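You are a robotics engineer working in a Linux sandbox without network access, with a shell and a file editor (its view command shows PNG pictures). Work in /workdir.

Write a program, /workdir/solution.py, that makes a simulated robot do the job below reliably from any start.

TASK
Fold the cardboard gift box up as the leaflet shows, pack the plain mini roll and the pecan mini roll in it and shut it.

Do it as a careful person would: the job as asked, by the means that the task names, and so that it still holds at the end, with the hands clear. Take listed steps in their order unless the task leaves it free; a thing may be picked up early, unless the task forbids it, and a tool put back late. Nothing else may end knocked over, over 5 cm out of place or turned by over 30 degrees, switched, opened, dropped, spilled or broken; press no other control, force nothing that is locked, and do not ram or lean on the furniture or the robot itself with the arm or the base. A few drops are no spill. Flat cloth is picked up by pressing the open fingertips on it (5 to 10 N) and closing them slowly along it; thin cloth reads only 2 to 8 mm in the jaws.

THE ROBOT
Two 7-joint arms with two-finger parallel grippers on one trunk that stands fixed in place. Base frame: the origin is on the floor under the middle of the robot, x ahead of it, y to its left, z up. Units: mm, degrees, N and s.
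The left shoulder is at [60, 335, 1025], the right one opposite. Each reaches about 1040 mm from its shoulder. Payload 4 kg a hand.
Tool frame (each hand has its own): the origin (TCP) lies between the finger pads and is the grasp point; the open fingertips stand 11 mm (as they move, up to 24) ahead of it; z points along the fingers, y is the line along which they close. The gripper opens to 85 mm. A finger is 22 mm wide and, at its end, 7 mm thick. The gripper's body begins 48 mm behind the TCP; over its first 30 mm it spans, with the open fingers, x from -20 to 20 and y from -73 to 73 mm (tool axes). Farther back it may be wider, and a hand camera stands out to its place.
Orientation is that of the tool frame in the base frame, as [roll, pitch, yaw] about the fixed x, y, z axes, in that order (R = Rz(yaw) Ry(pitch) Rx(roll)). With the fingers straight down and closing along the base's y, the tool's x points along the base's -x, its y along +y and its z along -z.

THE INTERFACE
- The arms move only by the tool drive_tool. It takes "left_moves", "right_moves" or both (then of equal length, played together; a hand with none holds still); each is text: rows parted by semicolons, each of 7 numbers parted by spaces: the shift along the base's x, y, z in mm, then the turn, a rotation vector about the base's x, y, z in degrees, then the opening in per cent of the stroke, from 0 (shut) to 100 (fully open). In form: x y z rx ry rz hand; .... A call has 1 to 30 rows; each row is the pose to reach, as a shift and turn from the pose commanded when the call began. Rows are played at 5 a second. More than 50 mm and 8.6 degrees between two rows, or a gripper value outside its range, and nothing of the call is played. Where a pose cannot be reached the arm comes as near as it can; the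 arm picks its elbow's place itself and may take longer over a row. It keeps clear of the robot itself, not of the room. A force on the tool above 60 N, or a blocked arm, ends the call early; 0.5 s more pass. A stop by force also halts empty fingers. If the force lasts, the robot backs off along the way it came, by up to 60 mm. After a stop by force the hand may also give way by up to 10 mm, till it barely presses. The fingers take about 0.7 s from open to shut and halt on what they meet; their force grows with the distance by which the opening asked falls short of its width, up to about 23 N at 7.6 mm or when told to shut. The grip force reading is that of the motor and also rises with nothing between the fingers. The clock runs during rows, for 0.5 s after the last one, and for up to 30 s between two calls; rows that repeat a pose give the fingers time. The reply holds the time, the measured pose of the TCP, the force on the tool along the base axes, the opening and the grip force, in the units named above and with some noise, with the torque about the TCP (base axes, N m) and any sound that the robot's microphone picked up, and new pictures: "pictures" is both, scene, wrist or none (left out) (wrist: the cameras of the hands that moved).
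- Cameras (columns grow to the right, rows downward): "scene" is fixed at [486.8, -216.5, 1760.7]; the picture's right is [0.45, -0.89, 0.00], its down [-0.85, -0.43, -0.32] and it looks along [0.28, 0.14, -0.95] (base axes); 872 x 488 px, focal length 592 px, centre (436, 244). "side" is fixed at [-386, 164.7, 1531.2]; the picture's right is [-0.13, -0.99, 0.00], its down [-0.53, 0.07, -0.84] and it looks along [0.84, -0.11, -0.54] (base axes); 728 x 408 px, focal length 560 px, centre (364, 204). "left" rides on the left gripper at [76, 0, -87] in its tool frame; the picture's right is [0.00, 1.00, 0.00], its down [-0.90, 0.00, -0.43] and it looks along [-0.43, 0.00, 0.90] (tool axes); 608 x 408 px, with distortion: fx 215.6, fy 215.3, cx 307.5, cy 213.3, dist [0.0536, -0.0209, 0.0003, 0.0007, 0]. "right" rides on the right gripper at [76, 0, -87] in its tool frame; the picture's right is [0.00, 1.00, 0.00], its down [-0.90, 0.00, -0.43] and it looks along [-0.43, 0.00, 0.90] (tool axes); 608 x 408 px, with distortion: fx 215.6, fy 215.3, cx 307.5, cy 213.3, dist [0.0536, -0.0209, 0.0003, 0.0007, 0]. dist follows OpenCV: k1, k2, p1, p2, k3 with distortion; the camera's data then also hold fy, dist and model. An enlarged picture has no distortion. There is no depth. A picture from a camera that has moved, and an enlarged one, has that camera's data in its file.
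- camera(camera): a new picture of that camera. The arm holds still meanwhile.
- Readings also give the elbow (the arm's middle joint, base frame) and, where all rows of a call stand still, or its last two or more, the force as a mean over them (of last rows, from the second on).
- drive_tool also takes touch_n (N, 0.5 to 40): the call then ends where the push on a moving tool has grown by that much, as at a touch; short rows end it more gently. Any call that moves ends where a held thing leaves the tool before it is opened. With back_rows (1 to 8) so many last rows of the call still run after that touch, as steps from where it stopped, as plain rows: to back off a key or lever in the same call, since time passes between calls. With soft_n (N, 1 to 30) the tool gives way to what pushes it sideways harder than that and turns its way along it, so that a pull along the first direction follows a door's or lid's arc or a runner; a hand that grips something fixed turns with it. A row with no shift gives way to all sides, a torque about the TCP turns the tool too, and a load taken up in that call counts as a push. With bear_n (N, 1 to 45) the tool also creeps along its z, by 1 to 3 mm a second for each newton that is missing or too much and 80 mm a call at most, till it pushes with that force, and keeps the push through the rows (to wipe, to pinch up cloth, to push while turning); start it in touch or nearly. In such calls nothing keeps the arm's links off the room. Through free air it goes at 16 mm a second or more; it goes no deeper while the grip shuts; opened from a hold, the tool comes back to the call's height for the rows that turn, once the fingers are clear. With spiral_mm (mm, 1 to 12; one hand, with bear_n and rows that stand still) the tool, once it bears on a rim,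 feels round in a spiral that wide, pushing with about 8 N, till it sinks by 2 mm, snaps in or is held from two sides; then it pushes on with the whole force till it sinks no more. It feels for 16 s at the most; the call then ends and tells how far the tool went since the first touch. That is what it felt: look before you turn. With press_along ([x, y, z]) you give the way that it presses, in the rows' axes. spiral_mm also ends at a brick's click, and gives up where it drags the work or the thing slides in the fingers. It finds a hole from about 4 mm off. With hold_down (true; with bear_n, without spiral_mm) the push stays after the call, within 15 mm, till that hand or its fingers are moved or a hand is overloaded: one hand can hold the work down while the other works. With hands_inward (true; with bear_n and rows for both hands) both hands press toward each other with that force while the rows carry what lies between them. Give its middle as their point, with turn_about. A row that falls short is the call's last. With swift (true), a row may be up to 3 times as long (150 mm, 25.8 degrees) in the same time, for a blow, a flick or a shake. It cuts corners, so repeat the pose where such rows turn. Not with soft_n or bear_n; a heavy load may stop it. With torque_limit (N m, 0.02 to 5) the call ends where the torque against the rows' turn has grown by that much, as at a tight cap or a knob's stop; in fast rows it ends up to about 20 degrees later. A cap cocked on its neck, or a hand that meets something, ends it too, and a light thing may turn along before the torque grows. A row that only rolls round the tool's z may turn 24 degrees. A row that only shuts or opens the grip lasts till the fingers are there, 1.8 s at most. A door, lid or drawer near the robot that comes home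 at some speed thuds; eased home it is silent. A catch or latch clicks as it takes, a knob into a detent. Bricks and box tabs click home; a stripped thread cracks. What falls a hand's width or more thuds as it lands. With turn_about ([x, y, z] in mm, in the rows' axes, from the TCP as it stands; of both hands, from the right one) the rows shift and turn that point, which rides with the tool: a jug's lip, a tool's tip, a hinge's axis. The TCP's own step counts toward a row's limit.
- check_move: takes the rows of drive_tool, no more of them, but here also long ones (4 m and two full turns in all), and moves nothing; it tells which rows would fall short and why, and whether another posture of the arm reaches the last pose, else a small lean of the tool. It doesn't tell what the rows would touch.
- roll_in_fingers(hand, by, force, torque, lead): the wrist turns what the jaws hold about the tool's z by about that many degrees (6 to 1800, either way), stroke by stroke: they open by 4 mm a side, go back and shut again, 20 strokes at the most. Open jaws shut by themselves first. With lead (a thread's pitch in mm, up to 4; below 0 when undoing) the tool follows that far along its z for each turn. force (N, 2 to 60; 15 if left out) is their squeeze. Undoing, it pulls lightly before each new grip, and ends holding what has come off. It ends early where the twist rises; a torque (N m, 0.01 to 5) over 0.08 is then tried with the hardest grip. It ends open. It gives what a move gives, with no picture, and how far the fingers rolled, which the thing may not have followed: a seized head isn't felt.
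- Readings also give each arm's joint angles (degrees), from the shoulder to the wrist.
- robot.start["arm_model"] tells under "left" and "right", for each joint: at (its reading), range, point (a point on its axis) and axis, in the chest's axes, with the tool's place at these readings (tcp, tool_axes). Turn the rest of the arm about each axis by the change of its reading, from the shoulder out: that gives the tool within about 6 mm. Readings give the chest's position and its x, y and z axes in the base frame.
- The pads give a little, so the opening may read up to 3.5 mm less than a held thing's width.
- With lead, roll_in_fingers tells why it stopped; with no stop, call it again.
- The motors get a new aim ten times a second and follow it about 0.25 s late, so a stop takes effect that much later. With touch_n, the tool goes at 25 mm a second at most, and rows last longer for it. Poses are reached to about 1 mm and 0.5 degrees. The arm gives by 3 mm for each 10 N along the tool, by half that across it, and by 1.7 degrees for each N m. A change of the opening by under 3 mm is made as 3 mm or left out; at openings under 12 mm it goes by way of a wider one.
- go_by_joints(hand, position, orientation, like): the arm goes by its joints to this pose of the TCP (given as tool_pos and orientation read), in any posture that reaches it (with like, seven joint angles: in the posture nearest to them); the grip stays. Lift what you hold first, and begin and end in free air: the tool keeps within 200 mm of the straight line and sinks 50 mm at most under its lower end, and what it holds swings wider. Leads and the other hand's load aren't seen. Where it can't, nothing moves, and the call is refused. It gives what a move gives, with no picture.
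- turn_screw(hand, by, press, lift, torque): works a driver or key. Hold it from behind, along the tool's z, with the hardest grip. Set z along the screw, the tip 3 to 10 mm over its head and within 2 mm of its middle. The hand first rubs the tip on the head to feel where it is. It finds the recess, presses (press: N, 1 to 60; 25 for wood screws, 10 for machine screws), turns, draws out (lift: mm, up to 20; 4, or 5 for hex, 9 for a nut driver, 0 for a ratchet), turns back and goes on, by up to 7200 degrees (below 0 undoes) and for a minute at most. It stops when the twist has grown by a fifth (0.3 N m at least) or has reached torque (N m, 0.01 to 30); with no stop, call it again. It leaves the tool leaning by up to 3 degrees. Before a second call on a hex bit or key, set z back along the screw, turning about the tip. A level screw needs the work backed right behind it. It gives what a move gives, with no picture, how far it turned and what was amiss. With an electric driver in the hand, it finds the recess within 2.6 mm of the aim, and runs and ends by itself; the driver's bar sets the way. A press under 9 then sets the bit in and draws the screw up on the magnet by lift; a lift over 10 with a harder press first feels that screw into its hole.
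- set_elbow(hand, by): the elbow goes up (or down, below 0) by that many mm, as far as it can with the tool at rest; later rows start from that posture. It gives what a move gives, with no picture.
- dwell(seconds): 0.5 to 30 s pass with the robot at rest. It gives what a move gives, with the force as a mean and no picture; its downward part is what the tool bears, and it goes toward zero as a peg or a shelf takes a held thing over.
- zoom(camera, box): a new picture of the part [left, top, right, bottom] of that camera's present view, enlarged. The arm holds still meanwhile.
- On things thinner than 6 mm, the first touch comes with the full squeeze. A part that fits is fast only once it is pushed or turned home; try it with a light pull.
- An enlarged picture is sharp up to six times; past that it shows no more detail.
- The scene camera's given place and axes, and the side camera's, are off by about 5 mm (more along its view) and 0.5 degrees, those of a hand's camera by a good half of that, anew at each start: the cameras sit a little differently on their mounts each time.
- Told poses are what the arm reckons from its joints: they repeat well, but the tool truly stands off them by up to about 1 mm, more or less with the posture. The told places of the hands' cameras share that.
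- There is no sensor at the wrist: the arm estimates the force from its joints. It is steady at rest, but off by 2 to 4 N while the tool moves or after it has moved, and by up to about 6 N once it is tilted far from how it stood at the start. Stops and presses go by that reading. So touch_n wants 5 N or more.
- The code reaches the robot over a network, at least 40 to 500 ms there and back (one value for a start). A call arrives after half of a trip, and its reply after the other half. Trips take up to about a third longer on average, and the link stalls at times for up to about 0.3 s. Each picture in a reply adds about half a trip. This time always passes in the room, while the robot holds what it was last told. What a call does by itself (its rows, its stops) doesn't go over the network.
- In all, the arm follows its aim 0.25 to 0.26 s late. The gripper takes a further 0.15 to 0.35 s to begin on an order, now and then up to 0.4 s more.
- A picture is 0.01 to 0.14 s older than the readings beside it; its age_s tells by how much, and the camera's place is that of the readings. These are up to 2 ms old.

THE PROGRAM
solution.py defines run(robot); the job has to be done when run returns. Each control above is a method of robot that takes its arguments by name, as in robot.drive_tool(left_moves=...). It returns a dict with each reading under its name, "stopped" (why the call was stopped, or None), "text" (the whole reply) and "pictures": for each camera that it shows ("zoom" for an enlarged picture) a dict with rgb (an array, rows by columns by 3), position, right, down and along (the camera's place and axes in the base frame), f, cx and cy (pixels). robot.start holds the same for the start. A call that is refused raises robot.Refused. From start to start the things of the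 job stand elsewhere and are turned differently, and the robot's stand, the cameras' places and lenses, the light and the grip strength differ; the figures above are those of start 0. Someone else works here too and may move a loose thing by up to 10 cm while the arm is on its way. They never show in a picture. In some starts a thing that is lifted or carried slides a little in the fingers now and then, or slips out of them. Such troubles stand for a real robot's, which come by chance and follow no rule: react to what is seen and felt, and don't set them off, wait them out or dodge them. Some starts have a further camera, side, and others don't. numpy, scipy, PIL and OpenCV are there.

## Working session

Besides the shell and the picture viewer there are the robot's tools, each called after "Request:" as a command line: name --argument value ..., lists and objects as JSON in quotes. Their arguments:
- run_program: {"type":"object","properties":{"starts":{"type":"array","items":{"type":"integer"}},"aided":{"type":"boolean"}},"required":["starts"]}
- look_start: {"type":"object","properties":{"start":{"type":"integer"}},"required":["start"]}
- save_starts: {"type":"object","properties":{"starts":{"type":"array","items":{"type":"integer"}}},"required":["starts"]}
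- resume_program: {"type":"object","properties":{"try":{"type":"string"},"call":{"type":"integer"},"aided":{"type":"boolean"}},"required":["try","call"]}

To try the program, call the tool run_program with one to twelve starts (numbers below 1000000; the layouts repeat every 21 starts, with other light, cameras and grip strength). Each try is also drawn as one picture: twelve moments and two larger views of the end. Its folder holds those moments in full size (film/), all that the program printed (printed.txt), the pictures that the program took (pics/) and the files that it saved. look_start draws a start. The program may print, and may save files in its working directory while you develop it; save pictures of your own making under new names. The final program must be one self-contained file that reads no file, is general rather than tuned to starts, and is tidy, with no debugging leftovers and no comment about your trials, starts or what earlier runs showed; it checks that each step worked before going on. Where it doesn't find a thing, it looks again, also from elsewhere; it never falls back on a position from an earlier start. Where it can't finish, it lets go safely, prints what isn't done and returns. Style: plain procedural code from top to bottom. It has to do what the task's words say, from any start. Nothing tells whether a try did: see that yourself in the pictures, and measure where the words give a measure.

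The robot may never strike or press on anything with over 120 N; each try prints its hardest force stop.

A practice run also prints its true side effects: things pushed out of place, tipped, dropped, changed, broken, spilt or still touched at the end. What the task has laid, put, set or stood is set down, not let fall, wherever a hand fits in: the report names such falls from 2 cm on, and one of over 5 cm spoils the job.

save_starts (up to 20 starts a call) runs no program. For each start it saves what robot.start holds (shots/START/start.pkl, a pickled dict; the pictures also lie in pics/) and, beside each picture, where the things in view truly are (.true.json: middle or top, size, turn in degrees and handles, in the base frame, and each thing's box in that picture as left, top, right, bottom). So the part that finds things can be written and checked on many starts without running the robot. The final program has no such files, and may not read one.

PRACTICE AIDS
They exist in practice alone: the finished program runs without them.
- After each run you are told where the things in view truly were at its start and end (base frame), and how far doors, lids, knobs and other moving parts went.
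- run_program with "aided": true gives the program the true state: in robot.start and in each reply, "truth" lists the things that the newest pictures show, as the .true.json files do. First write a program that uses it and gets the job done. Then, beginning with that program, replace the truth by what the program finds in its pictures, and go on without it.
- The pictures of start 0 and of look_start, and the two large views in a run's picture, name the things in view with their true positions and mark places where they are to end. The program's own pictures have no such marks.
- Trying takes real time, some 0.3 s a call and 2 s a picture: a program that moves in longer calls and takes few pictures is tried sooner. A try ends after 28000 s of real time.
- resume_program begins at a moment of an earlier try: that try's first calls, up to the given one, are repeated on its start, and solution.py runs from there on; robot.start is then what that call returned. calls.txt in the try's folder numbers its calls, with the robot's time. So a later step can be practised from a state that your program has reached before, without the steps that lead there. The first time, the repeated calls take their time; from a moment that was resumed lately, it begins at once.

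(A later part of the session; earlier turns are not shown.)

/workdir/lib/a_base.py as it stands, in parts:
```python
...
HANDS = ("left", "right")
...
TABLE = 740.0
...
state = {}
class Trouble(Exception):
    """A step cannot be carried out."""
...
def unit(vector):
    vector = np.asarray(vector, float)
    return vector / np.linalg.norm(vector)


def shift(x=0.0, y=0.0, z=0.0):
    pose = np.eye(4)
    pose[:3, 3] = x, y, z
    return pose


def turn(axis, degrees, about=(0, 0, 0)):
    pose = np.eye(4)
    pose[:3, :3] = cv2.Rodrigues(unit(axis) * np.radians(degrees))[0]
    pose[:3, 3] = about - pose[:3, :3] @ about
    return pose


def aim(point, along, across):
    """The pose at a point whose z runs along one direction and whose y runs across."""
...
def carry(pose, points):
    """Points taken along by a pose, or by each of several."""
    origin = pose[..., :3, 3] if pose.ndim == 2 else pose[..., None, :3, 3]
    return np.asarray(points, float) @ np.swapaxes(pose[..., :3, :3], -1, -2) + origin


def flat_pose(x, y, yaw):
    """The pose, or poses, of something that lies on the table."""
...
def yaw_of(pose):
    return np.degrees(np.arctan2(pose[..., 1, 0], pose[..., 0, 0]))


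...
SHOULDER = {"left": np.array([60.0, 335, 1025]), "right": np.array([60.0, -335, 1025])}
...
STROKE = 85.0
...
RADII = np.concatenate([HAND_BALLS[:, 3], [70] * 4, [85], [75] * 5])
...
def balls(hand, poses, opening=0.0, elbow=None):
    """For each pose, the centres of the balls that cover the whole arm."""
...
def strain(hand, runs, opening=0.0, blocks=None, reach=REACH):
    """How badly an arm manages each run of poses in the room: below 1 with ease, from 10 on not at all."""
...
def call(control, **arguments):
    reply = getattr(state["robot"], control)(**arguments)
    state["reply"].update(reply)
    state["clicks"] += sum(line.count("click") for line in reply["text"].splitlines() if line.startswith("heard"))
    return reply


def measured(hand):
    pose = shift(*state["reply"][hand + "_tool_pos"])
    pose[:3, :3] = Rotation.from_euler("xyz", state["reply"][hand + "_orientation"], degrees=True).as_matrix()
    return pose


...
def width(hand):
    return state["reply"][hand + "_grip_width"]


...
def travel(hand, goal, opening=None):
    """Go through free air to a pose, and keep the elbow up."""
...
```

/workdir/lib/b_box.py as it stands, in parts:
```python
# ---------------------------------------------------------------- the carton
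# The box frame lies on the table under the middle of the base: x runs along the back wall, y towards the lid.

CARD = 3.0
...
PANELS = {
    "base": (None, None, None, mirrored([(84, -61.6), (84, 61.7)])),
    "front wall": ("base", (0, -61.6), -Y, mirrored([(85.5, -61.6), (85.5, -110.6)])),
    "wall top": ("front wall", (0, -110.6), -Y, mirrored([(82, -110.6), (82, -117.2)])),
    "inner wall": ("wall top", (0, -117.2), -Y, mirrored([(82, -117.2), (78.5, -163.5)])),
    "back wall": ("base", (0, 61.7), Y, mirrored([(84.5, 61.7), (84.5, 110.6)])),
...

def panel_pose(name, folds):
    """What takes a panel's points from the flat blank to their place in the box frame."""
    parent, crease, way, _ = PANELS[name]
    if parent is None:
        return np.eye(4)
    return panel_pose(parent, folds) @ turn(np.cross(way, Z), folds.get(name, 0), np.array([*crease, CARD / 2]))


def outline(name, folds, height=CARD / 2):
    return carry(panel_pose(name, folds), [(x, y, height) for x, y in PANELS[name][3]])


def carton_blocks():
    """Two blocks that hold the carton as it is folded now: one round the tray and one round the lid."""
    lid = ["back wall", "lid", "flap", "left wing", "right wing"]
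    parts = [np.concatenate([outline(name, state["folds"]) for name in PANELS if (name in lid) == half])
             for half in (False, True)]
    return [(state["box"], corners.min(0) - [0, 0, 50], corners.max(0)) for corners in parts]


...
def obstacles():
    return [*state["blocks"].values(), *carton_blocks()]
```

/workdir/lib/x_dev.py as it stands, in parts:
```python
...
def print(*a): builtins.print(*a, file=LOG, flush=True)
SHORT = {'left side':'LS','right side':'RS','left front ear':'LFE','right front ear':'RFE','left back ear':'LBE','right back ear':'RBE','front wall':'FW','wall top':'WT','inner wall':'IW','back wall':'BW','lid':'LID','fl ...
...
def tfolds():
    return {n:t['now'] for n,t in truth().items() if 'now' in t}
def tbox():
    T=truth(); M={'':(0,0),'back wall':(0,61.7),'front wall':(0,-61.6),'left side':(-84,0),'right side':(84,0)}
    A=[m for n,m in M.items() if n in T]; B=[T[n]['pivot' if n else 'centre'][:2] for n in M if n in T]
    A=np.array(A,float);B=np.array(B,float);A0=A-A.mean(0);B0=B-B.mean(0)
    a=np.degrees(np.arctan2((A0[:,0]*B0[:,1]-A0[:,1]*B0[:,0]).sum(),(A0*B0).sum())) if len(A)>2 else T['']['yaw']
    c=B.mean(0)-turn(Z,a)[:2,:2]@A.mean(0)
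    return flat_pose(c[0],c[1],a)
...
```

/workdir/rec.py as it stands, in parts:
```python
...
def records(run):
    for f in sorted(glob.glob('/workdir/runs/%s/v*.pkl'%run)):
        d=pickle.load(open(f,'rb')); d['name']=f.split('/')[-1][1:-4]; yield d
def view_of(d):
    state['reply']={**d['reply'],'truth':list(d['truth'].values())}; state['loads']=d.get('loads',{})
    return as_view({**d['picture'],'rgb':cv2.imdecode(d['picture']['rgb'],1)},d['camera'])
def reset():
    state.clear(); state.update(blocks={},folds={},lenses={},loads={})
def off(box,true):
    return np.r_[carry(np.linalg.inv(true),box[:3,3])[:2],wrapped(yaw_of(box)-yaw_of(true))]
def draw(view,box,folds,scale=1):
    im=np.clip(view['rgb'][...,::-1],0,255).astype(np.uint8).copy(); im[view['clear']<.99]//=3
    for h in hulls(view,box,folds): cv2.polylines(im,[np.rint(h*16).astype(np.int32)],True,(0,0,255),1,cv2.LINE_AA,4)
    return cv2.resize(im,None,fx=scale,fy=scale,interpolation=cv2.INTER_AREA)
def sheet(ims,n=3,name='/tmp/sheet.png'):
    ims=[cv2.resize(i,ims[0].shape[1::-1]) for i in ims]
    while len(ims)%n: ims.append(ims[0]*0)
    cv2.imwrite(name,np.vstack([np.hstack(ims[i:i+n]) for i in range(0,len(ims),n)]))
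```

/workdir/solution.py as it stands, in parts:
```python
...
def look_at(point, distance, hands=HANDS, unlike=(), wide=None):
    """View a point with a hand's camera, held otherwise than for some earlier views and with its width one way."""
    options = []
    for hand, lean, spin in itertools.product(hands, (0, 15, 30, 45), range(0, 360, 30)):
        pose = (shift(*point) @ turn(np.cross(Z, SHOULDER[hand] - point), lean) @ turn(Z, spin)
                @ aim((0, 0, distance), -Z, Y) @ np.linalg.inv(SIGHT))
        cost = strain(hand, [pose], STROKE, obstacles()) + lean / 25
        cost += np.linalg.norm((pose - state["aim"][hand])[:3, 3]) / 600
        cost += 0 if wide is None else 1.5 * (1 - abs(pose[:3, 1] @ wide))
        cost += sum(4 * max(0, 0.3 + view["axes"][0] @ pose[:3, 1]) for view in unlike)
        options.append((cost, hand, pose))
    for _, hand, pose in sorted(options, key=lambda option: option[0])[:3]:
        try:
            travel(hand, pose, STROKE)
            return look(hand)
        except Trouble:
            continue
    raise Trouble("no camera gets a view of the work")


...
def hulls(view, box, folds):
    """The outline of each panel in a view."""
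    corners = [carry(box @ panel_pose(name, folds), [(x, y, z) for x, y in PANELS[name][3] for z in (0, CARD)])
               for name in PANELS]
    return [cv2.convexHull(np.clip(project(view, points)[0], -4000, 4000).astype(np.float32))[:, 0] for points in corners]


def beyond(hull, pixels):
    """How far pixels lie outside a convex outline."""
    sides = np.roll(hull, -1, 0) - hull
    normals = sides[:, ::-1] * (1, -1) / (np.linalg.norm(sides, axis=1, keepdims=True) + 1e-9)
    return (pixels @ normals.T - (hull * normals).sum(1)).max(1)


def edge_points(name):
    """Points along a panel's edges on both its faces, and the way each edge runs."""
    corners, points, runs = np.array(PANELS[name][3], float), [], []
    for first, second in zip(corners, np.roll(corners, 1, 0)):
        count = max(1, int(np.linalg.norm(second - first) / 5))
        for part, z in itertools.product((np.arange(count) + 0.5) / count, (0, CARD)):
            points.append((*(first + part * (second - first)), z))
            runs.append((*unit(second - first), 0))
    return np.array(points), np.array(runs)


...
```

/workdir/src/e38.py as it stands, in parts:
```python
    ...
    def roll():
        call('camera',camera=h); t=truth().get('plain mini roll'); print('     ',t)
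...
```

```bash
cd /workdir; cp -r lib old/lib_pre_vision; cat > lib/c_room.py <<'EOF'


# ---------------------------------------------------------------- pictures

def project(view, points):
    """Pixels and depths of points in a view."""
    local = (points - view["position"]) @ view["axes"].T
    depth = np.maximum(local[..., 2:], 1)
    return view["f"] * local[..., :2] / depth + view["centre"], depth[..., 0]


def hull(view, points):
    """The convex outline of points in a view."""
    return cv2.convexHull(np.clip(project(view, points)[0], -4000, 4000).astype(np.float32))[:, 0]


def sample(image, pixels):
    """An image's values at pixels given in rows and columns; 0 outside it."""
    return cv2.remap(image, np.clip(pixels, -9, 9999).astype(np.float32), None, cv2.INTER_LINEAR)


def painted(shape, *polygons):
    mask = np.zeros(shape[:2], np.uint8)
    for polygon in polygons:
        cv2.fillPoly(mask, [np.rint(np.asarray(polygon) * 16).astype(np.int32)], 1, shift=4)
    return mask


def covered(weights, *polygons):
    """The sum of an image's values inside polygons."""
    mask = painted(weights.shape, *polygons)
    return cv2.mean(weights, mask)[0] * cv2.countNonZero(mask)


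def corrected(view, error):
    """A view with its camera shifted (mm) and turned (degrees) along its own axes."""
    return {**view, "position": view["position"] + error[:3] @ view["axes"],
            "axes": cv2.Rodrigues(np.radians(error[3:]))[0] @ view["axes"]}


def hidden_by(hand, view):
    """The part of a view that an arm may hide."""
    mask = np.zeros(view["rgb"].shape[:2], np.uint8)
    centres = balls(hand, measured(hand), width(hand), np.array(state["reply"][hand + "_elbow"]))
    for pixel, depth, radius in zip(*project(view, centres[:7 if hand == view["camera"] else None]), RADII * 1.25 + 2):
        stretch = np.hypot(1, np.linalg.norm(pixel - view["centre"]) / view["f"])
        if depth > radius and stretch < 3:
            cv2.circle(mask, tuple(pixel.astype(int).tolist()), int(view["f"] * radius / depth * stretch), 1, -1)
    if hand == view["camera"]:
        light = view["rgb"].max(2)
        mask &= cv2.dilate((light < 0.55 * np.percentile(light, 70)).astype(np.uint8), np.ones((11, 11)))
    if hand in state["loads"]:
        mask |= painted(mask.shape, hull(view, carry(measured(hand) @ state["loads"][hand], ROLL_SKIN * 1.3)))
    return mask


def as_view(picture, camera):
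    """A picture without distortion, with its colours taken against the table's and the robot masked out."""
    rgb, f, centre = picture["rgb"], picture["f"], np.array([picture["cx"], picture["cy"]])
    clear = np.ones(rgb.shape[:2], np.float32)
    if "dist" in picture:
        lens = np.array([[f, 0, centre[0]], [0, picture["fy"], centre[1]], [0, 0, 1]])
        plain = np.array([[f, 0, centre[0]], [0, f, centre[1]], [0, 0, 1]])
        rgb, clear = (cv2.undistort(image, lens, np.array(picture["dist"]), None, plain) for image in (rgb, clear))
    view = {"camera": camera, "f": f, "centre": centre, "position": np.array(picture["position"]),
            "axes": np.array([picture["right"], picture["down"], picture["along"]]),
            "rgb": cv2.GaussianBlur(rgb.astype(np.float32), (0, 0), 0.8)}
    view = corrected(view, state["lenses"].get(camera, np.zeros(6)))
    view["clear"] = clear * (1 - hidden_by("left", view)) * (1 - hidden_by("right", view))
    red, green, blue = view["rgb"].transpose(2, 0, 1) + 5
    tones = np.dstack([(blue - red) / (blue + red), np.log(red / green), np.log(blue / green)])
    table = tones[(tones[..., 0] > 0.02) & (blue > 45) & (view["clear"] > 0.99)]
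    if len(table) > 4000 or camera not in state["whites"]:
        state["whites"][camera] = np.median(table, 0) if len(table) > 500 else np.float32([0.12, -0.14, 0.1])
    tones -= state["whites"][camera]
    return {**view, "blue": tones[..., 0].copy(), "tint": tones[..., 1:]}


def look(camera):
    return as_view(call("camera", camera=camera)["pictures"][camera], camera)


def refine(score, start, steps, rounds=4):
    """Climb to the best score by ever finer steps."""
    best, moves = (score(start), np.array(start, float)), np.array(list(itertools.product((0, -1, 1), repeat=len(start))))
    for scale in 0.5 ** np.arange(rounds):
        for _ in range(20):
            step = max(((score(place), place) for place in best[1] + moves[1:] * steps * scale), key=lambda s: s[0])
            if step[0] <= best[0]:
                break
            best = step
    return best


# ---------------------------------------------------------------- the room
# Maps of the table's plane have a row for each x and a column for each y.

CELL = 5.0
MAP_CORNER = np.array([0.0, -1200.0])
MAP = np.dstack([*np.mgrid[0:1600:CELL, -1200:1000:CELL], np.full((320, 440), TABLE)])
LEAFLET = np.array([(x, y, z) for y in (-210, 210) for x, z in ((-97, 0), (0, 265), (97, 0))], float)
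ROLL = np.array([125.0, 42.0, 38.0])
ROLL_SKIN = ROLL / 2 * [(end, np.cos(angle), np.sin(angle)) for end in (-1, 1) for angle in np.arange(20) * np.pi / 10]


def cells(points):
    """Columns and rows of points on a map."""
    return ((points[..., :2] - MAP_CORNER) / CELL)[..., ::-1]


def look_up(name, points):
    """The values of one of the room's maps under points."""
    columns, rows = np.moveaxis(np.rint(cells(points)).astype(int), -1, 0)
    return state[name][np.clip(rows, 0, MAP.shape[0] - 1), np.clip(columns, 0, MAP.shape[1] - 1)]


def distance_to(mask):
    return CELL * cv2.distanceTransform((mask == 0).astype(np.uint8), cv2.DIST_L2, 5)


def opened(mask, size):
    return cv2.morphologyEx(mask.astype(np.uint8), cv2.MORPH_OPEN, np.ones((size, size), np.uint8)) > 0


def from_above(view):
    """Where a view shows the table's plane, and how blue it is there."""
    pixels = project(view, MAP)[0]
    steep = view["position"][2] - TABLE > 0.42 * np.linalg.norm(MAP - view["position"], axis=2)
    return (sample(view["clear"], pixels) > 0.99) & steep, sample(view["blue"], pixels)


def onto_table(view, rays):
    """Where rays from a camera meet the table's plane."""
    drop = np.maximum(-rays[..., 2:], 0.05 * np.linalg.norm(rays, axis=-1, keepdims=True))
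    return view["position"] + rays * (view["position"][2] - TABLE) / drop


def shadow(view, corners):
    """The part of the map that something with these corners hides from a view."""
    return cv2.convexHull(cells(onto_table(view, corners - view["position"])).astype(np.float32))[:, 0]


def find_blank(bare, card):
    """The flat blank's pose, and how well its shape fits there (1 at best)."""
    best, size = (-np.inf, None), 121
    for yaw in range(0, 360, 4):
        shape = painted((size, size), *[carry(turn(Z, yaw), outline(name, {}))[:, 1::-1] / CELL + size // 2
                                        for name in PANELS]).astype(np.float32)
        rim = cv2.dilate(shape, np.ones((7, 7))) - shape
        score = (cv2.filter2D(card - 3 * bare, -1, shape, borderType=cv2.BORDER_CONSTANT)
                 + cv2.filter2D(bare - card, -1, 2 * rim, borderType=cv2.BORDER_CONSTANT)) / (shape + 2 * rim).sum()
        cell = np.unravel_index(score.argmax(), score.shape)
        best = max(best, (score[cell], flat_pose(*MAP[cell][:2], yaw)), key=lambda fit: fit[0])
    return best


def find_leaflet(views, bares, pales):
    """The place (x, y, yaw) of the standing leaflet whose outline best covers the pale part of the table in each view."""
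    weights = [pale - 2.0 * bare for bare, pale in zip(bares, pales)]

    def score(place):
        return sum(covered(weight, shadow(view, carry(flat_pose(*place), LEAFLET))) for view, weight in zip(views, weights))

    if "leaflet" in state:
        value, place = refine(score, state["leaflet"], (16, 16, 4), 2)
        return place if value > score(state["leaflet"]) + 150 else state["leaflet"]
    always = opened(sum(pales) * (sum(bares) == 0), 9)
    if not always.any():
        return None
    middle = MAP[np.unravel_index(distance_to(~always).argmax(), always.shape)][:2]
    starts = [(*(middle + (x, y)), yaw) for x in (-100, 0, 100) for y in (-100, 0, 100) for yaw in range(0, 180, 15)]
    return max((refine(score, start, (32, 32, 8)) for start in sorted(starts, key=score)[-3:]), key=lambda fit: fit[0])[1]


def map_things(views):
    """Note what stands on the table besides the carton, as far as some views show it."""
    seens, bares, pales = [], [], []
    for view in views:
        seen, blue = from_above(view)
        carton = painted(MAP.shape, *[shadow(view, carry(state["box"], outline(name, state["folds"]))) for name in PANELS])
        bares.append(opened(seen & (blue > -0.06), 3) & (state["inside"] > 0))
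        seens.append(seen & (distance_to(carton) >= 18) | bares[-1])
        pales.append(1.0 * (seens[-1] & (abs(blue + 0.22) < 0.12) & (state["inside"] > 15)))
    place = find_leaflet(views, bares, pales)
    if place is None:
        return False
    state["leaflet"], leaflet = place, flat_pose(*place)
    for half, top in ((97, 66), (73, 132), (49, 198), (25, 265)):
        state["blocks"]["leaflet", top] = (leaflet, np.array([-half, -210, 0]), np.array([half, 210, top]))
    under = painted(MAP.shape, *[cells(carry(state["box"], outline(name, state["folds"]))) for name in PANELS
                                 if outline(name, state["folds"])[:, 2].max() < 10])
    state["taken"] = np.where(np.any(seens, 0), ~np.any(bares, 0), state["taken"] & (distance_to(under) >= 18))
    state["free"] = distance_to(opened(state["taken"] & (state["inside"] > 15), 4) | (MAP[..., 0] < 120)
                                | painted(MAP.shape, cells(carry(leaflet, LEAFLET[[0, 2, 5, 3]]))))
    return True


def map_room(views):
    """Find the table, the walls, the blank and the leaflet."""
    seens, blues = zip(*map(from_above, views))
    bare = np.any([opened(seen & (blue > -0.06), 3) for seen, blue in zip(seens, blues)], 0)
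    _, labels, stats, _ = cv2.connectedComponentsWithStats(cv2.dilate(bare.astype(np.uint8), np.ones((5, 5))))
    bare &= stats[labels, cv2.CC_STAT_AREA] > 800
    card = np.any([seen & (abs(blue + 0.28) < 0.075) for seen, blue in zip(seens, blues)], 0) & ~bare
    fit, box = find_blank(bare.astype(np.float32), card.astype(np.float32))
    if fit < 0.5:
        return False
    rim = cv2.convexHull(MAP[bare][:, :2].astype(np.float32))[:, 0]
    table = painted(MAP.shape, cells(rim)) > 0
    state.update(box=box, inside=distance_to(~table) - distance_to(table), taken=table, blocks=dict(MAST))
    state.pop("leaflet", None)
    corners = np.c_[cv2.boxPoints(cv2.minAreaRect(rim)), [TABLE] * 4]
    for k, (first, second) in enumerate(zip(corners, np.roll(corners, 1, 0))):
        outward = unit(first + second - 2 * corners.mean(0))
        if all(outward @ (first - shoulder) > 120 for shoulder in SHOULDER.values()):
            state["blocks"]["wall", k] = (aim(first, outward, Z), np.array([-3000, -3000, 0]), np.full(3, 3000))
    return map_things(views)
EOF
cat > lib/d_sight.py <<'EOF'


# ---------------------------------------------------------------- looking closely

# The line of sight, in the tool frame, about which a hand's camera sees most past the fingers.
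SIGHT = aim((76, 0, -87), (-0.22, 0, 1), Y)


def look_at(point, distance, hands=HANDS, unlike=(), wide=None):
    """View a point with a hand's camera, held otherwise than for some earlier views and with its width one way."""
    options = []
    for hand, lean, spin in itertools.product(hands, (0, 15, 30, 45), range(0, 360, 30)):
        pose = (shift(*point) @ turn(np.cross(Z, SHOULDER[hand] - point), lean) @ turn(Z, spin)
                @ aim((0, 0, distance), -Z, Y) @ np.linalg.inv(SIGHT))
        cost = strain(hand, [pose], STROKE, obstacles()) + lean / 25
        cost += np.linalg.norm((pose - state["aim"][hand])[:3, 3]) / 600
        cost += 0 if wide is None else 1.5 * (1 - abs(pose[:3, 1] @ wide))
        cost += sum(4 * max(0, 0.3 + view["axes"][0] @ pose[:3, 1]) for view in unlike)
        options.append((cost, hand, pose))
    for _, hand, pose in sorted(options, key=lambda option: option[0])[:4]:
        try:
            travel(hand, pose, STROKE)
            return look(hand)
        except Trouble:
            continue
    raise Trouble("no camera gets a view of the work")


def hulls(view, box, folds):
    """The outline of each panel in a view."""
    return [hull(view, carry(box @ panel_pose(name, folds), [(x, y, z) for x, y in PANELS[name][3] for z in (0, CARD)]))
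            for name in PANELS]


def evidence(view):
    """For each pixel: up to 1 where it shows card in front of open table, and down to -1 where it shows the table."""
    if "evidence" not in view:
        rows, columns = np.indices(view["clear"].shape)
        spots = onto_table(view, np.dstack([*((np.dstack([columns, rows]) - view["centre"]) / view["f"]).transpose(2, 0, 1),
                                            np.ones(rows.shape)]) @ view["axes"])
        ground = (look_up("inside", spots) > 8) & (look_up("free", spots) > 12)
        ground &= painted(ground.shape, hull(view, carry(flat_pose(*state["leaflet"]), LEAFLET * 1.1))) == 0
        card = np.clip((-0.13 - view["blue"]) / 0.06, -1, 1) * (view["clear"] > 0.99)
        view["evidence"] = np.where(card < 0, card, card * (view["blue"] > -0.45) * np.where(ground, 1, 0.1)).astype(np.float32)
    return view["evidence"]


def overlap(views, box, folds):
    """How much card less how much table, in square centimetres, the carton's silhouette covers in some views."""
    return sum(covered(evidence(view), *hulls(view, box, folds)) * (project(view, box[:3, 3])[1] / view["f"] / 10) ** 2
               for view in views)


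def seek_carton(views):
    """The pose, some way round the last one, in which the carton's silhouette best covers the card in some views."""
    def score(place):
        return overlap(views, flat_pose(*place), state["folds"])

    last = np.array([*state["box"][:2, 3], yaw_of(state["box"])])
    starts = sorted(last + np.mgrid[-120:121:40, -120:121:40, -40:41:20].reshape(3, -1).T, key=score)[-2:]
    return flat_pose(*max((refine(score, start, (16, 16, 6)) for start in starts), key=lambda fit: fit[0])[1])


def scan_folds(views, groups):
    """The folds that best explain some views, trying each group of panels at all angles."""
    folds = dict(state["folds"])
    for group in groups:
        expected = overlap(views, state["box"], folds)
        options = [{**folds, **dict(zip(group, angles))}
                   for angles in itertools.product(range(0, 101, 10), repeat=len(group))]
        scores = np.array([overlap(views, state["box"], option) for option in options])
        changes = np.array([sum(abs(option[name] - folds.get(name, 0)) for name in group) for option in options])
        best = np.argmax(scores - changes / 40)
        if scores[best] - changes[best] / 40 > expected + 1.5:
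            folds = options[best]
    return folds


def beyond(polygon, pixels):
    """How far pixels lie outside a convex outline."""
    sides = np.roll(polygon, -1, 0) - polygon
    normals = sides[:, ::-1] * (1, -1) / (np.linalg.norm(sides, axis=1, keepdims=True) + 1e-9)
    return (pixels @ normals.T - (polygon * normals).sum(1)).max(1)


def edge_points(name):
    """Points along a panel's edges on both its faces, and the way each edge runs."""
    corners, points, runs = np.array(PANELS[name][3], float), [], []
    for first, second in zip(corners, np.roll(corners, 1, 0)):
        count = max(1, int(np.linalg.norm(second - first) / 5))
        for part, z in itertools.product((np.arange(count) + 0.5) / count, (0, CARD)):
            points.append((*(first + part * (second - first)), z))
            runs.append((*unit(second - first), 0))
    return np.array(points), np.array(runs)


EDGES = {name: edge_points(name) for name in PANELS}
EDGE_OWNERS = np.concatenate([[k] * len(EDGES[name][0]) for k, name in enumerate(PANELS)])


def edges_at(box, folds, onward=0):
    return np.concatenate([carry(box @ panel_pose(name, folds), points + onward * runs)
                           for name, (points, runs) in EDGES.items()])


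def silhouette(view, box, folds):
    """The edge points on the carton's silhouette in a view: their numbers, pixels and outward normals."""
    (pixels, depths), ahead = project(view, edges_at(box, folds)), project(view, edges_at(box, folds, 1))[0]
    outlines = hulls(view, box, folds)
    normals = (ahead - pixels)[:, ::-1] * (1, -1) / (np.linalg.norm(ahead - pixels, axis=1, keepdims=True) + 1e-9)
    middles = np.array([polygon.mean(0) for polygon in outlines])[EDGE_OWNERS]
    normals *= np.sign(((pixels - middles) * normals).sum(1, keepdims=True))
    clearance = np.min([beyond(polygon, pixels + gap * normals) - gap for polygon in outlines for gap in (1, 4)], 0)
    chosen = np.flatnonzero((clearance > -0.4) & (depths > 40) & (sample(view["clear"], pixels[None])[0] > 0.99))
    if chosen.size < 10:
        raise Trouble("the carton is out of sight")
    return chosen, pixels[chosen], normals[chosen]


def match_edges(view, box, folds, reach):
    """The silhouette's points near which card meets table: their numbers, that pixel, and their normals."""
    chosen, pixels, normals = silhouette(view, box, folds)
    offsets = np.arange(-reach - 3, reach + 3.1, 0.5)
    lines = pixels[:, None] + offsets[:, None] * normals[:, None]
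    blue, clear = sample(view["blue"], lines), sample(view["clear"], lines) > 0.99
    level = np.clip(np.percentile(blue, 20), -0.45, -0.2) / 2
    table, card = (np.cumsum(clear & side, 1) for side in (blue > level, blue <= level))
    steps = (table[:, 12:] - table[:, 6:-6] == 6) & (card[:, 6:-6] - card[:, :-12] == 6)
    nearest = np.where(steps, abs(offsets[6:-6]), np.inf).argmin(1)
    found, good = pixels + (offsets[6:-6][nearest, None] + 0.25) * normals, steps.any(1)
    return chosen[good], found[good], normals[good]


def agreement(view, box, folds):
    """The share of the silhouette that a view bears out, of the part about which it tells anything."""
    _, pixels, normals = silhouette(view, box, folds)
    gap = max(3.5, 3 * view["f"] / project(view, box[:3, 3])[1])
    inner, outer = sample(evidence(view), np.array([pixels - gap * normals, pixels + gap * normals]))
    right, wrong = (outer < -0.5) & (inner > 0), (inner < -0.5) | (outer > 0.5)
    return right.sum() / (right.sum() + wrong.sum() + 3)


def fit_carton(views, box, folds, doubts, slack=20, cameras=()):
    """Fit the carton's silhouette to views: its pose, the folds that are in doubt by so many degrees, and the
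    errors of some cameras."""
    start = np.r_[box[:2, 3], yaw_of(box), [folds.get(name, 0) for name in doubts], [0] * 6 * len(cameras)]
    spread = np.r_[slack, slack, slack / 3, list(doubts.values()), [3, 3, 4, 0.35, 0.35, 0.35] * len(cameras)]

    def unpack(values):
        errors = dict(zip(cameras, values[3 + len(doubts):].reshape(-1, 6)))
        return (flat_pose(*values[:3]), {**folds, **dict(zip(doubts, values[3:]))},
                [corrected(view, errors[view["camera"]]) for view in views] if cameras else views, errors)

    def misses(values, matches):
        box, folds, views, _ = unpack(values)
        points = edges_at(box, folds)
        return np.concatenate([((project(view, points[chosen])[0] - found) * normals).sum(1)
                               for view, (chosen, found, normals) in zip(views, matches)])

    values = start
    for reach in (14, 10, 7, 5, 4, 3):
        now = unpack(values)
        matches = [match_edges(view, *now[:2], reach) for view in now[2]]
        for _ in range(2):
            errors = misses(values, matches)
            slopes = np.column_stack([(misses(values + step, matches) - errors) * 100 for step in np.eye(len(start)) / 100])
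            weighted = slopes.T / (1 + (4 * errors / reach) ** 2) / 9
            values = values - np.linalg.solve(weighted @ slopes + np.diag(spread ** -2.0),
                                              weighted @ errors + (values - start) / spread ** 2)
    return unpack(values)


def doubts(degrees):
    """How far each fold may be off; those of a locked tray, and those not yet made, hardly at all."""
    return {name: degrees if 8 < state["folds"].get(name, 0) and not (state["locked"] and name in TRAY) else 1
            for name in PANELS if name != "base"}


def recognise(scene, close):
    """Work out from two views how the carton stands and is folded. Tells whether they bear that out."""
    groups = [("back wall", "lid"), ("flap",), ("left wing",), ("right wing",)]
    if not state["locked"]:
        groups += [(name,) for name in TRAY if "side" in name or "ear" in name] + [("front wall", "inner wall")]
    for again in (False, True):
        if again:
            state["box"] = seek_carton([scene, close])
        state["box"] = fit_carton([close], state["box"], state["folds"], doubts(4))[0]
        state["folds"] = scan_folds([scene, close], groups)
        state["box"], state["folds"] = fit_carton([close], state["box"], state["folds"], doubts(8))[:2]
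        if agreement(close, state["box"], state["folds"]) > 0.85:
            return True
    return False
EOF
python - <<'EOF'
s=open('/workdir/lib/b_box.py').read()
s=s.replace('''

def panel_pose(''','''LID = ["back wall", "lid", "flap", "left wing", "right wing"]
TRAY = [name for name in PANELS if name not in LID]
MAST = {"mast": (np.eye(4), np.array([-100, -110, 0]), np.array([110, 110, 2000]))}


def panel_pose(''',1)
s=s.replace('''    lid = ["back wall", "lid", "flap", "left wing", "right wing"]
    parts = [np.concatenate([outline(name, state["folds"]) for name in PANELS if (name in lid) == half])
             for half in (False, True)]
''','''    parts = [np.concatenate([outline(name, state["folds"]) for name in names]) for names in (TRAY, LID)]
''')
s=s.replace('''*carton_blocks()]''','''*(carton_blocks() if "box" in state else ())]''')
open('/workdir/lib/b_box.py','w').write(s)
EOF
sed -i "s/state.update(blocks={},folds={},lenses={},loads={})/state.update(blocks={},folds={},lenses={},loads={},whites={},locked=False)/" rec.py
cat >> rec.py <<'EOF'
def setup(R):
    reset()
    ok=map_room([view_of(d) for d in R if d['tag']=='parked'][:-1])
    C=[d for d in R if d['tag']=='calib']; S=[d for d in R if d['tag']=='parked' and d['camera']=='scene'][0]
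    box,_,_,e=fit_carton([view_of(d) for d in C+[S]],state['box'],{},{},cameras=('left','right','scene'))
    state['lenses']=e; state['box']=box; print('room',ok,off(box,C[0]['box']),e)
def true_of(*ds):
    state['reply']={'truth':[t for d in ds for t in d['truth'].values()]}
    return tbox(),tfolds()
EOF
cat > t_insp.py <<'EOF'
exec(open('/workdir/rec.py').read())
rng=np.random.default_rng(0); bad=[]
for run in sys.argv[2:]:
    R=list(records(run)); setup(R); known={}
    for i,d in enumerate(R):
        if d['tag']=='inspect' and d['camera']!='scene' and sys.argv[1] in 'im':
            tb,tf=true_of(R[i-1],d); sc,cl=view_of(R[i-1]),view_of(d); state['box']=d['box']; state['folds']=dict(d['folds'])
            state['locked']=d['folds'].get('wall top',0)>75 and tf.get('front wall',90)>80
            if sys.argv[1]=='m': state['box']=shift(*rng.uniform(-70,70,2))@state['box']@turn(Z,rng.uniform(-25,25))
            t=time.time(); ok=recognise(sc,cl); t=time.time()-t
            print(d['name'],ok,'%.2f %.2f'%(agreement(cl,state['box'],state['folds']),agreement(sc,state['box'],state['folds'])),off(state['box'],tb),' '.join('%s %.0f/%.0f'%(SHORT[n],state['folds'].get(n,0),a) for n,a in tf.items() if abs(a-state['folds'].get(n,0))>3),'%.1fs'%t)
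            if not ok: bad.append(draw(cl,state['box'],state['folds']))
            map_things([sc])
        if d['tag']=='glance' and sys.argv[1]=='g':
            tb,tf=true_of(d); v=view_of(d); state['folds']=dict(d['folds']); state['locked']=False; out=[]
            b,f=fit_carton([v],d['box'],state['folds'],doubts(3),4)[:2]; a=agreement(v,b,f)
            for k in range(5):
                w=unit(rng.normal(size=2))*rng.uniform(12,60); b2=shift(*w)@d['box']
                try: b2,f2=fit_carton([v],b2,state['folds'],doubts(3),4)[:2]; a2=agreement(v,b2,f2)
                except Trouble: a2=0
                if np.linalg.norm(off(b2,tb)[:2])>3.5: out.append(round(float(a2),2))
            print(d['name'],'%.2f'%a,off(b,tb),'moved',max(out,default=0))
            if a<.8: bad.append(draw(v,b,f))
if bad: sheet(bad[:6],2)
EOF
python t_insp.py i 083_start3 083_start11 083_start12
```

```text
room True [-1.1 -1.  -0.4] {'left': array([ 0.3, -3. , -1.2,  0.1, -0.2,  0.1]), 'right': array([-2.5,  2.2,  4.6,  0.1, -0.3, -0.1]), 'scene': array([ 2.1,  0.2,  3.6,  0. , -0.6, -0.1])}
0071_left True 0.92 0.98 [-1.7 -0.6  0.1] LBE -0/-10 LFE -0/-10 1.5s
0100_left True 0.93 0.91 [-2.3 -1.5  0.1] RFE -0/-14 RBE 0/-14 1.5s
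0125_left True 0.99 0.99 [-2.  -1.4  0.1]  1.6s
0150_left True 0.99 0.99 [-2.2 -1.1 -0. ]  1.5s
0166_left True 0.98 0.99 [-2.5 -1.4  0.2]  1.5s
0188_left True 0.98 0.99 [-2.4 -1.3  0.1]  1.5s
0213_left True 0.98 0.99 [-2.5 -1.5  0.2]  1.5s
0227_left True 0.98 0.99 [-2.4 -1.8 -0. ] IW 9/1 1.5s
0253_left True 0.98 0.99 [-2.6 -1.5  0.3]  1.4s
0268_left True 0.98 0.98 [-2.  -2.4  0.4]  1.3s
0322_left False 0.75 0.74 [ -5.2 -38.2   0.7] LW 98/0 IW 90/71 WT 86/34 LBE 0/87 FW 94/41 LFE 89/85 BW 33/-0 LS 90/85 LID 11/-1 4.0s
0337_left True 0.99 0.99 [-2.4  0.3  0.1]  1.2s
0350_left True 0.99 0.99 [-2.9 -2.1  0.2] IW 101/52 WT 35/30 FW 40/37 LID 6/1 1.2s
0366_left True 0.98 0.99 [ 1.6 -3.5 -0.2] FW 40/37 1.2s
room True [-0.4 -0.5 -0.2] {'left': array([ 0.3, -0.9, -1.8, -0.1, -0.2, -0.1]), 'right': array([ 3.8,  0.5,  8.2,  0.2, -0.1, -0. ]), 'scene': array([ 0.9,  0.9,  3.6,  0.2, -0.2,  0.2])}
0058_right True 0.96 0.97 [-0.4 -0.9 -0.4] LBE 0/-12 LS 81/85 LFE -0/-12 1.2s
0075_right True 0.98 0.99 [ 0.  -0.9 -0.2]  1.2s
0101_right True 0.99 0.98 [-0.2 -0.9 -0.3] RS 20/12 1.4s
0127_right True 0.99 0.99 [-0.2 -1.4 -0.3] RS 20/12 1.4s
room True [ 0.  -1.8  0.1] {'left': array([-0.1,  2.3,  1.2,  0. , -0. , -0.1]), 'right': array([ 2.9,  1.1, -4.4, -0.2, -0.2, -0.1]), 'scene': array([ 0.2, -0.4,  1.9, -0.1, -0.1,  0.1])}
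0073_left True 0.90 0.94 [-0.2 -2.5  0. ] LBE -0/-13 LFE -0/-13 1.5s
0103_left True 0.92 0.92 [-0.4 -2.6  0.2] RBE 0/-13 RFE 0/-13 1.4s
0129_left True 0.98 0.97 [-0.  -2.9 -0. ]  1.5s
0156_left True 0.99 0.97 [ 0.6 -2.6  0.1]  1.5s
0185_left True 0.99 0.99 [ 0.1 -3.3  0.1]  1.5s
0214_left True 0.99 0.99 [-0.  -3.4 -0. ]  1.4s
0232_left True 0.98 0.99 [ 0.5 -3.5  0.1]  1.5s
0250_left True 0.99 0.99 [ 0.8 -3.   0.3]  1.4s
0264_left True 0.99 0.99 [ 0.9 -2.   0.2]  1.5s
0290_left True 0.99 0.97 [ 1.5 -2.1  0.3]  1.5s
0333_left True 0.99 0.99 [ 0.8 -1.2  0.3] WT 86/82 1.1s
0347_left True 0.99 0.99 [ 1.4 -1.   0. ]  0.9s
0364_left True 0.99 0.99 [ 1.1 -0.8 -0.1]  1.0s
0403_right True 0.99 0.99 [ 0.5 -1.6  0.5]  1.0s
0419_left True 0.98 0.99 [ 1.  -0.2  0.3]  1.0s
```

```bash
cd /workdir; ls; wc -l lib/*.py; cat mk.sh all.sh last.sh; ls runs | tail -20
```

```text
all.sh
fake.py
last.sh
lib
log.txt
mk.sh
my
old
pics
rec.py
runs
shots
solution.py
src
start0
t_cal.py
t_insp.py
t_rollcol.py
t_rollpics.py
t_room.py
  343 lib/a_base.py
   62 lib/b_box.py
  217 lib/c_room.py
  192 lib/d_sight.py
  262 lib/e_plan.py
  258 lib/f_ops.py
  135 lib/g_rolls.py
   58 lib/x_dev.py
   27 lib/y_cheat.py
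 1554 total
#!/bin/bash
# usage: mk.sh main.py [start for the dry run]
cd /workdir; cat lib/[a-w]_*.py lib/x_dev.py lib/y_cheat.py $1 > solution.py
if [ -n "$2" ]; then python fake.py $2 > /tmp/fake.txt 2>&1; if grep -qE 'Traceback|TROUBLE' /tmp/fake.txt; then tail -12 /tmp/fake.txt | cut -c1-220; mv solution.py /tmp/bad.py; else tail -1 /tmp/fake.txt; fi; fi
#!/bin/bash
# dry run of solution.py on layouts; compact summary
cd /workdir; L=${@:-$(seq 0 20)}
echo $L | tr ' ' '\n' | OMP_NUM_THREADS=1 OPENBLAS_NUM_THREADS=1 xargs -P2 -I{} sh -c 'python fake.py {} > /tmp/f{}.txt 2>&1'
python - $L <<'PY'
import sys,re
for n in sys.argv[1:]:
    out=[];T=open(f'/tmp/f{n}.txt').read()
    for b in T.split('== ')[1:]:
        P=[l for l in b.split('\n') if l.startswith('PLAN')]
        out.append('%s%s%s'%('*'*(len(P)-1),P[-1].split()[1].split('.')[0],re.search('left|right',P[-1])[0][0]) if P else '--')
    print(n,' '.join(out),'|',' '.join(l[:90] for l in T.split('\n') if re.match('TROUBLE|.*Error',l)),T.strip().split('\n')[-1].split('calls')[-1])
PY
#!/bin/bash
cd /workdir; d=$(ls -dt runs/* | head -1); echo $d $(tail -1 $d/calls.txt); cat $d/log.txt | grep -Ev "${1:-^XX}"; tail -2 $d/printed.txt
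071_start32
072_start17
072_start38
072_start59
073_start17
074_start17
075_start17
076_start17
077_start17
078_start17
079_start17
080_start17
081_start17
082_start17
082_start59
083_start11
083_start12
083_start3
084_start3
085_start3
```

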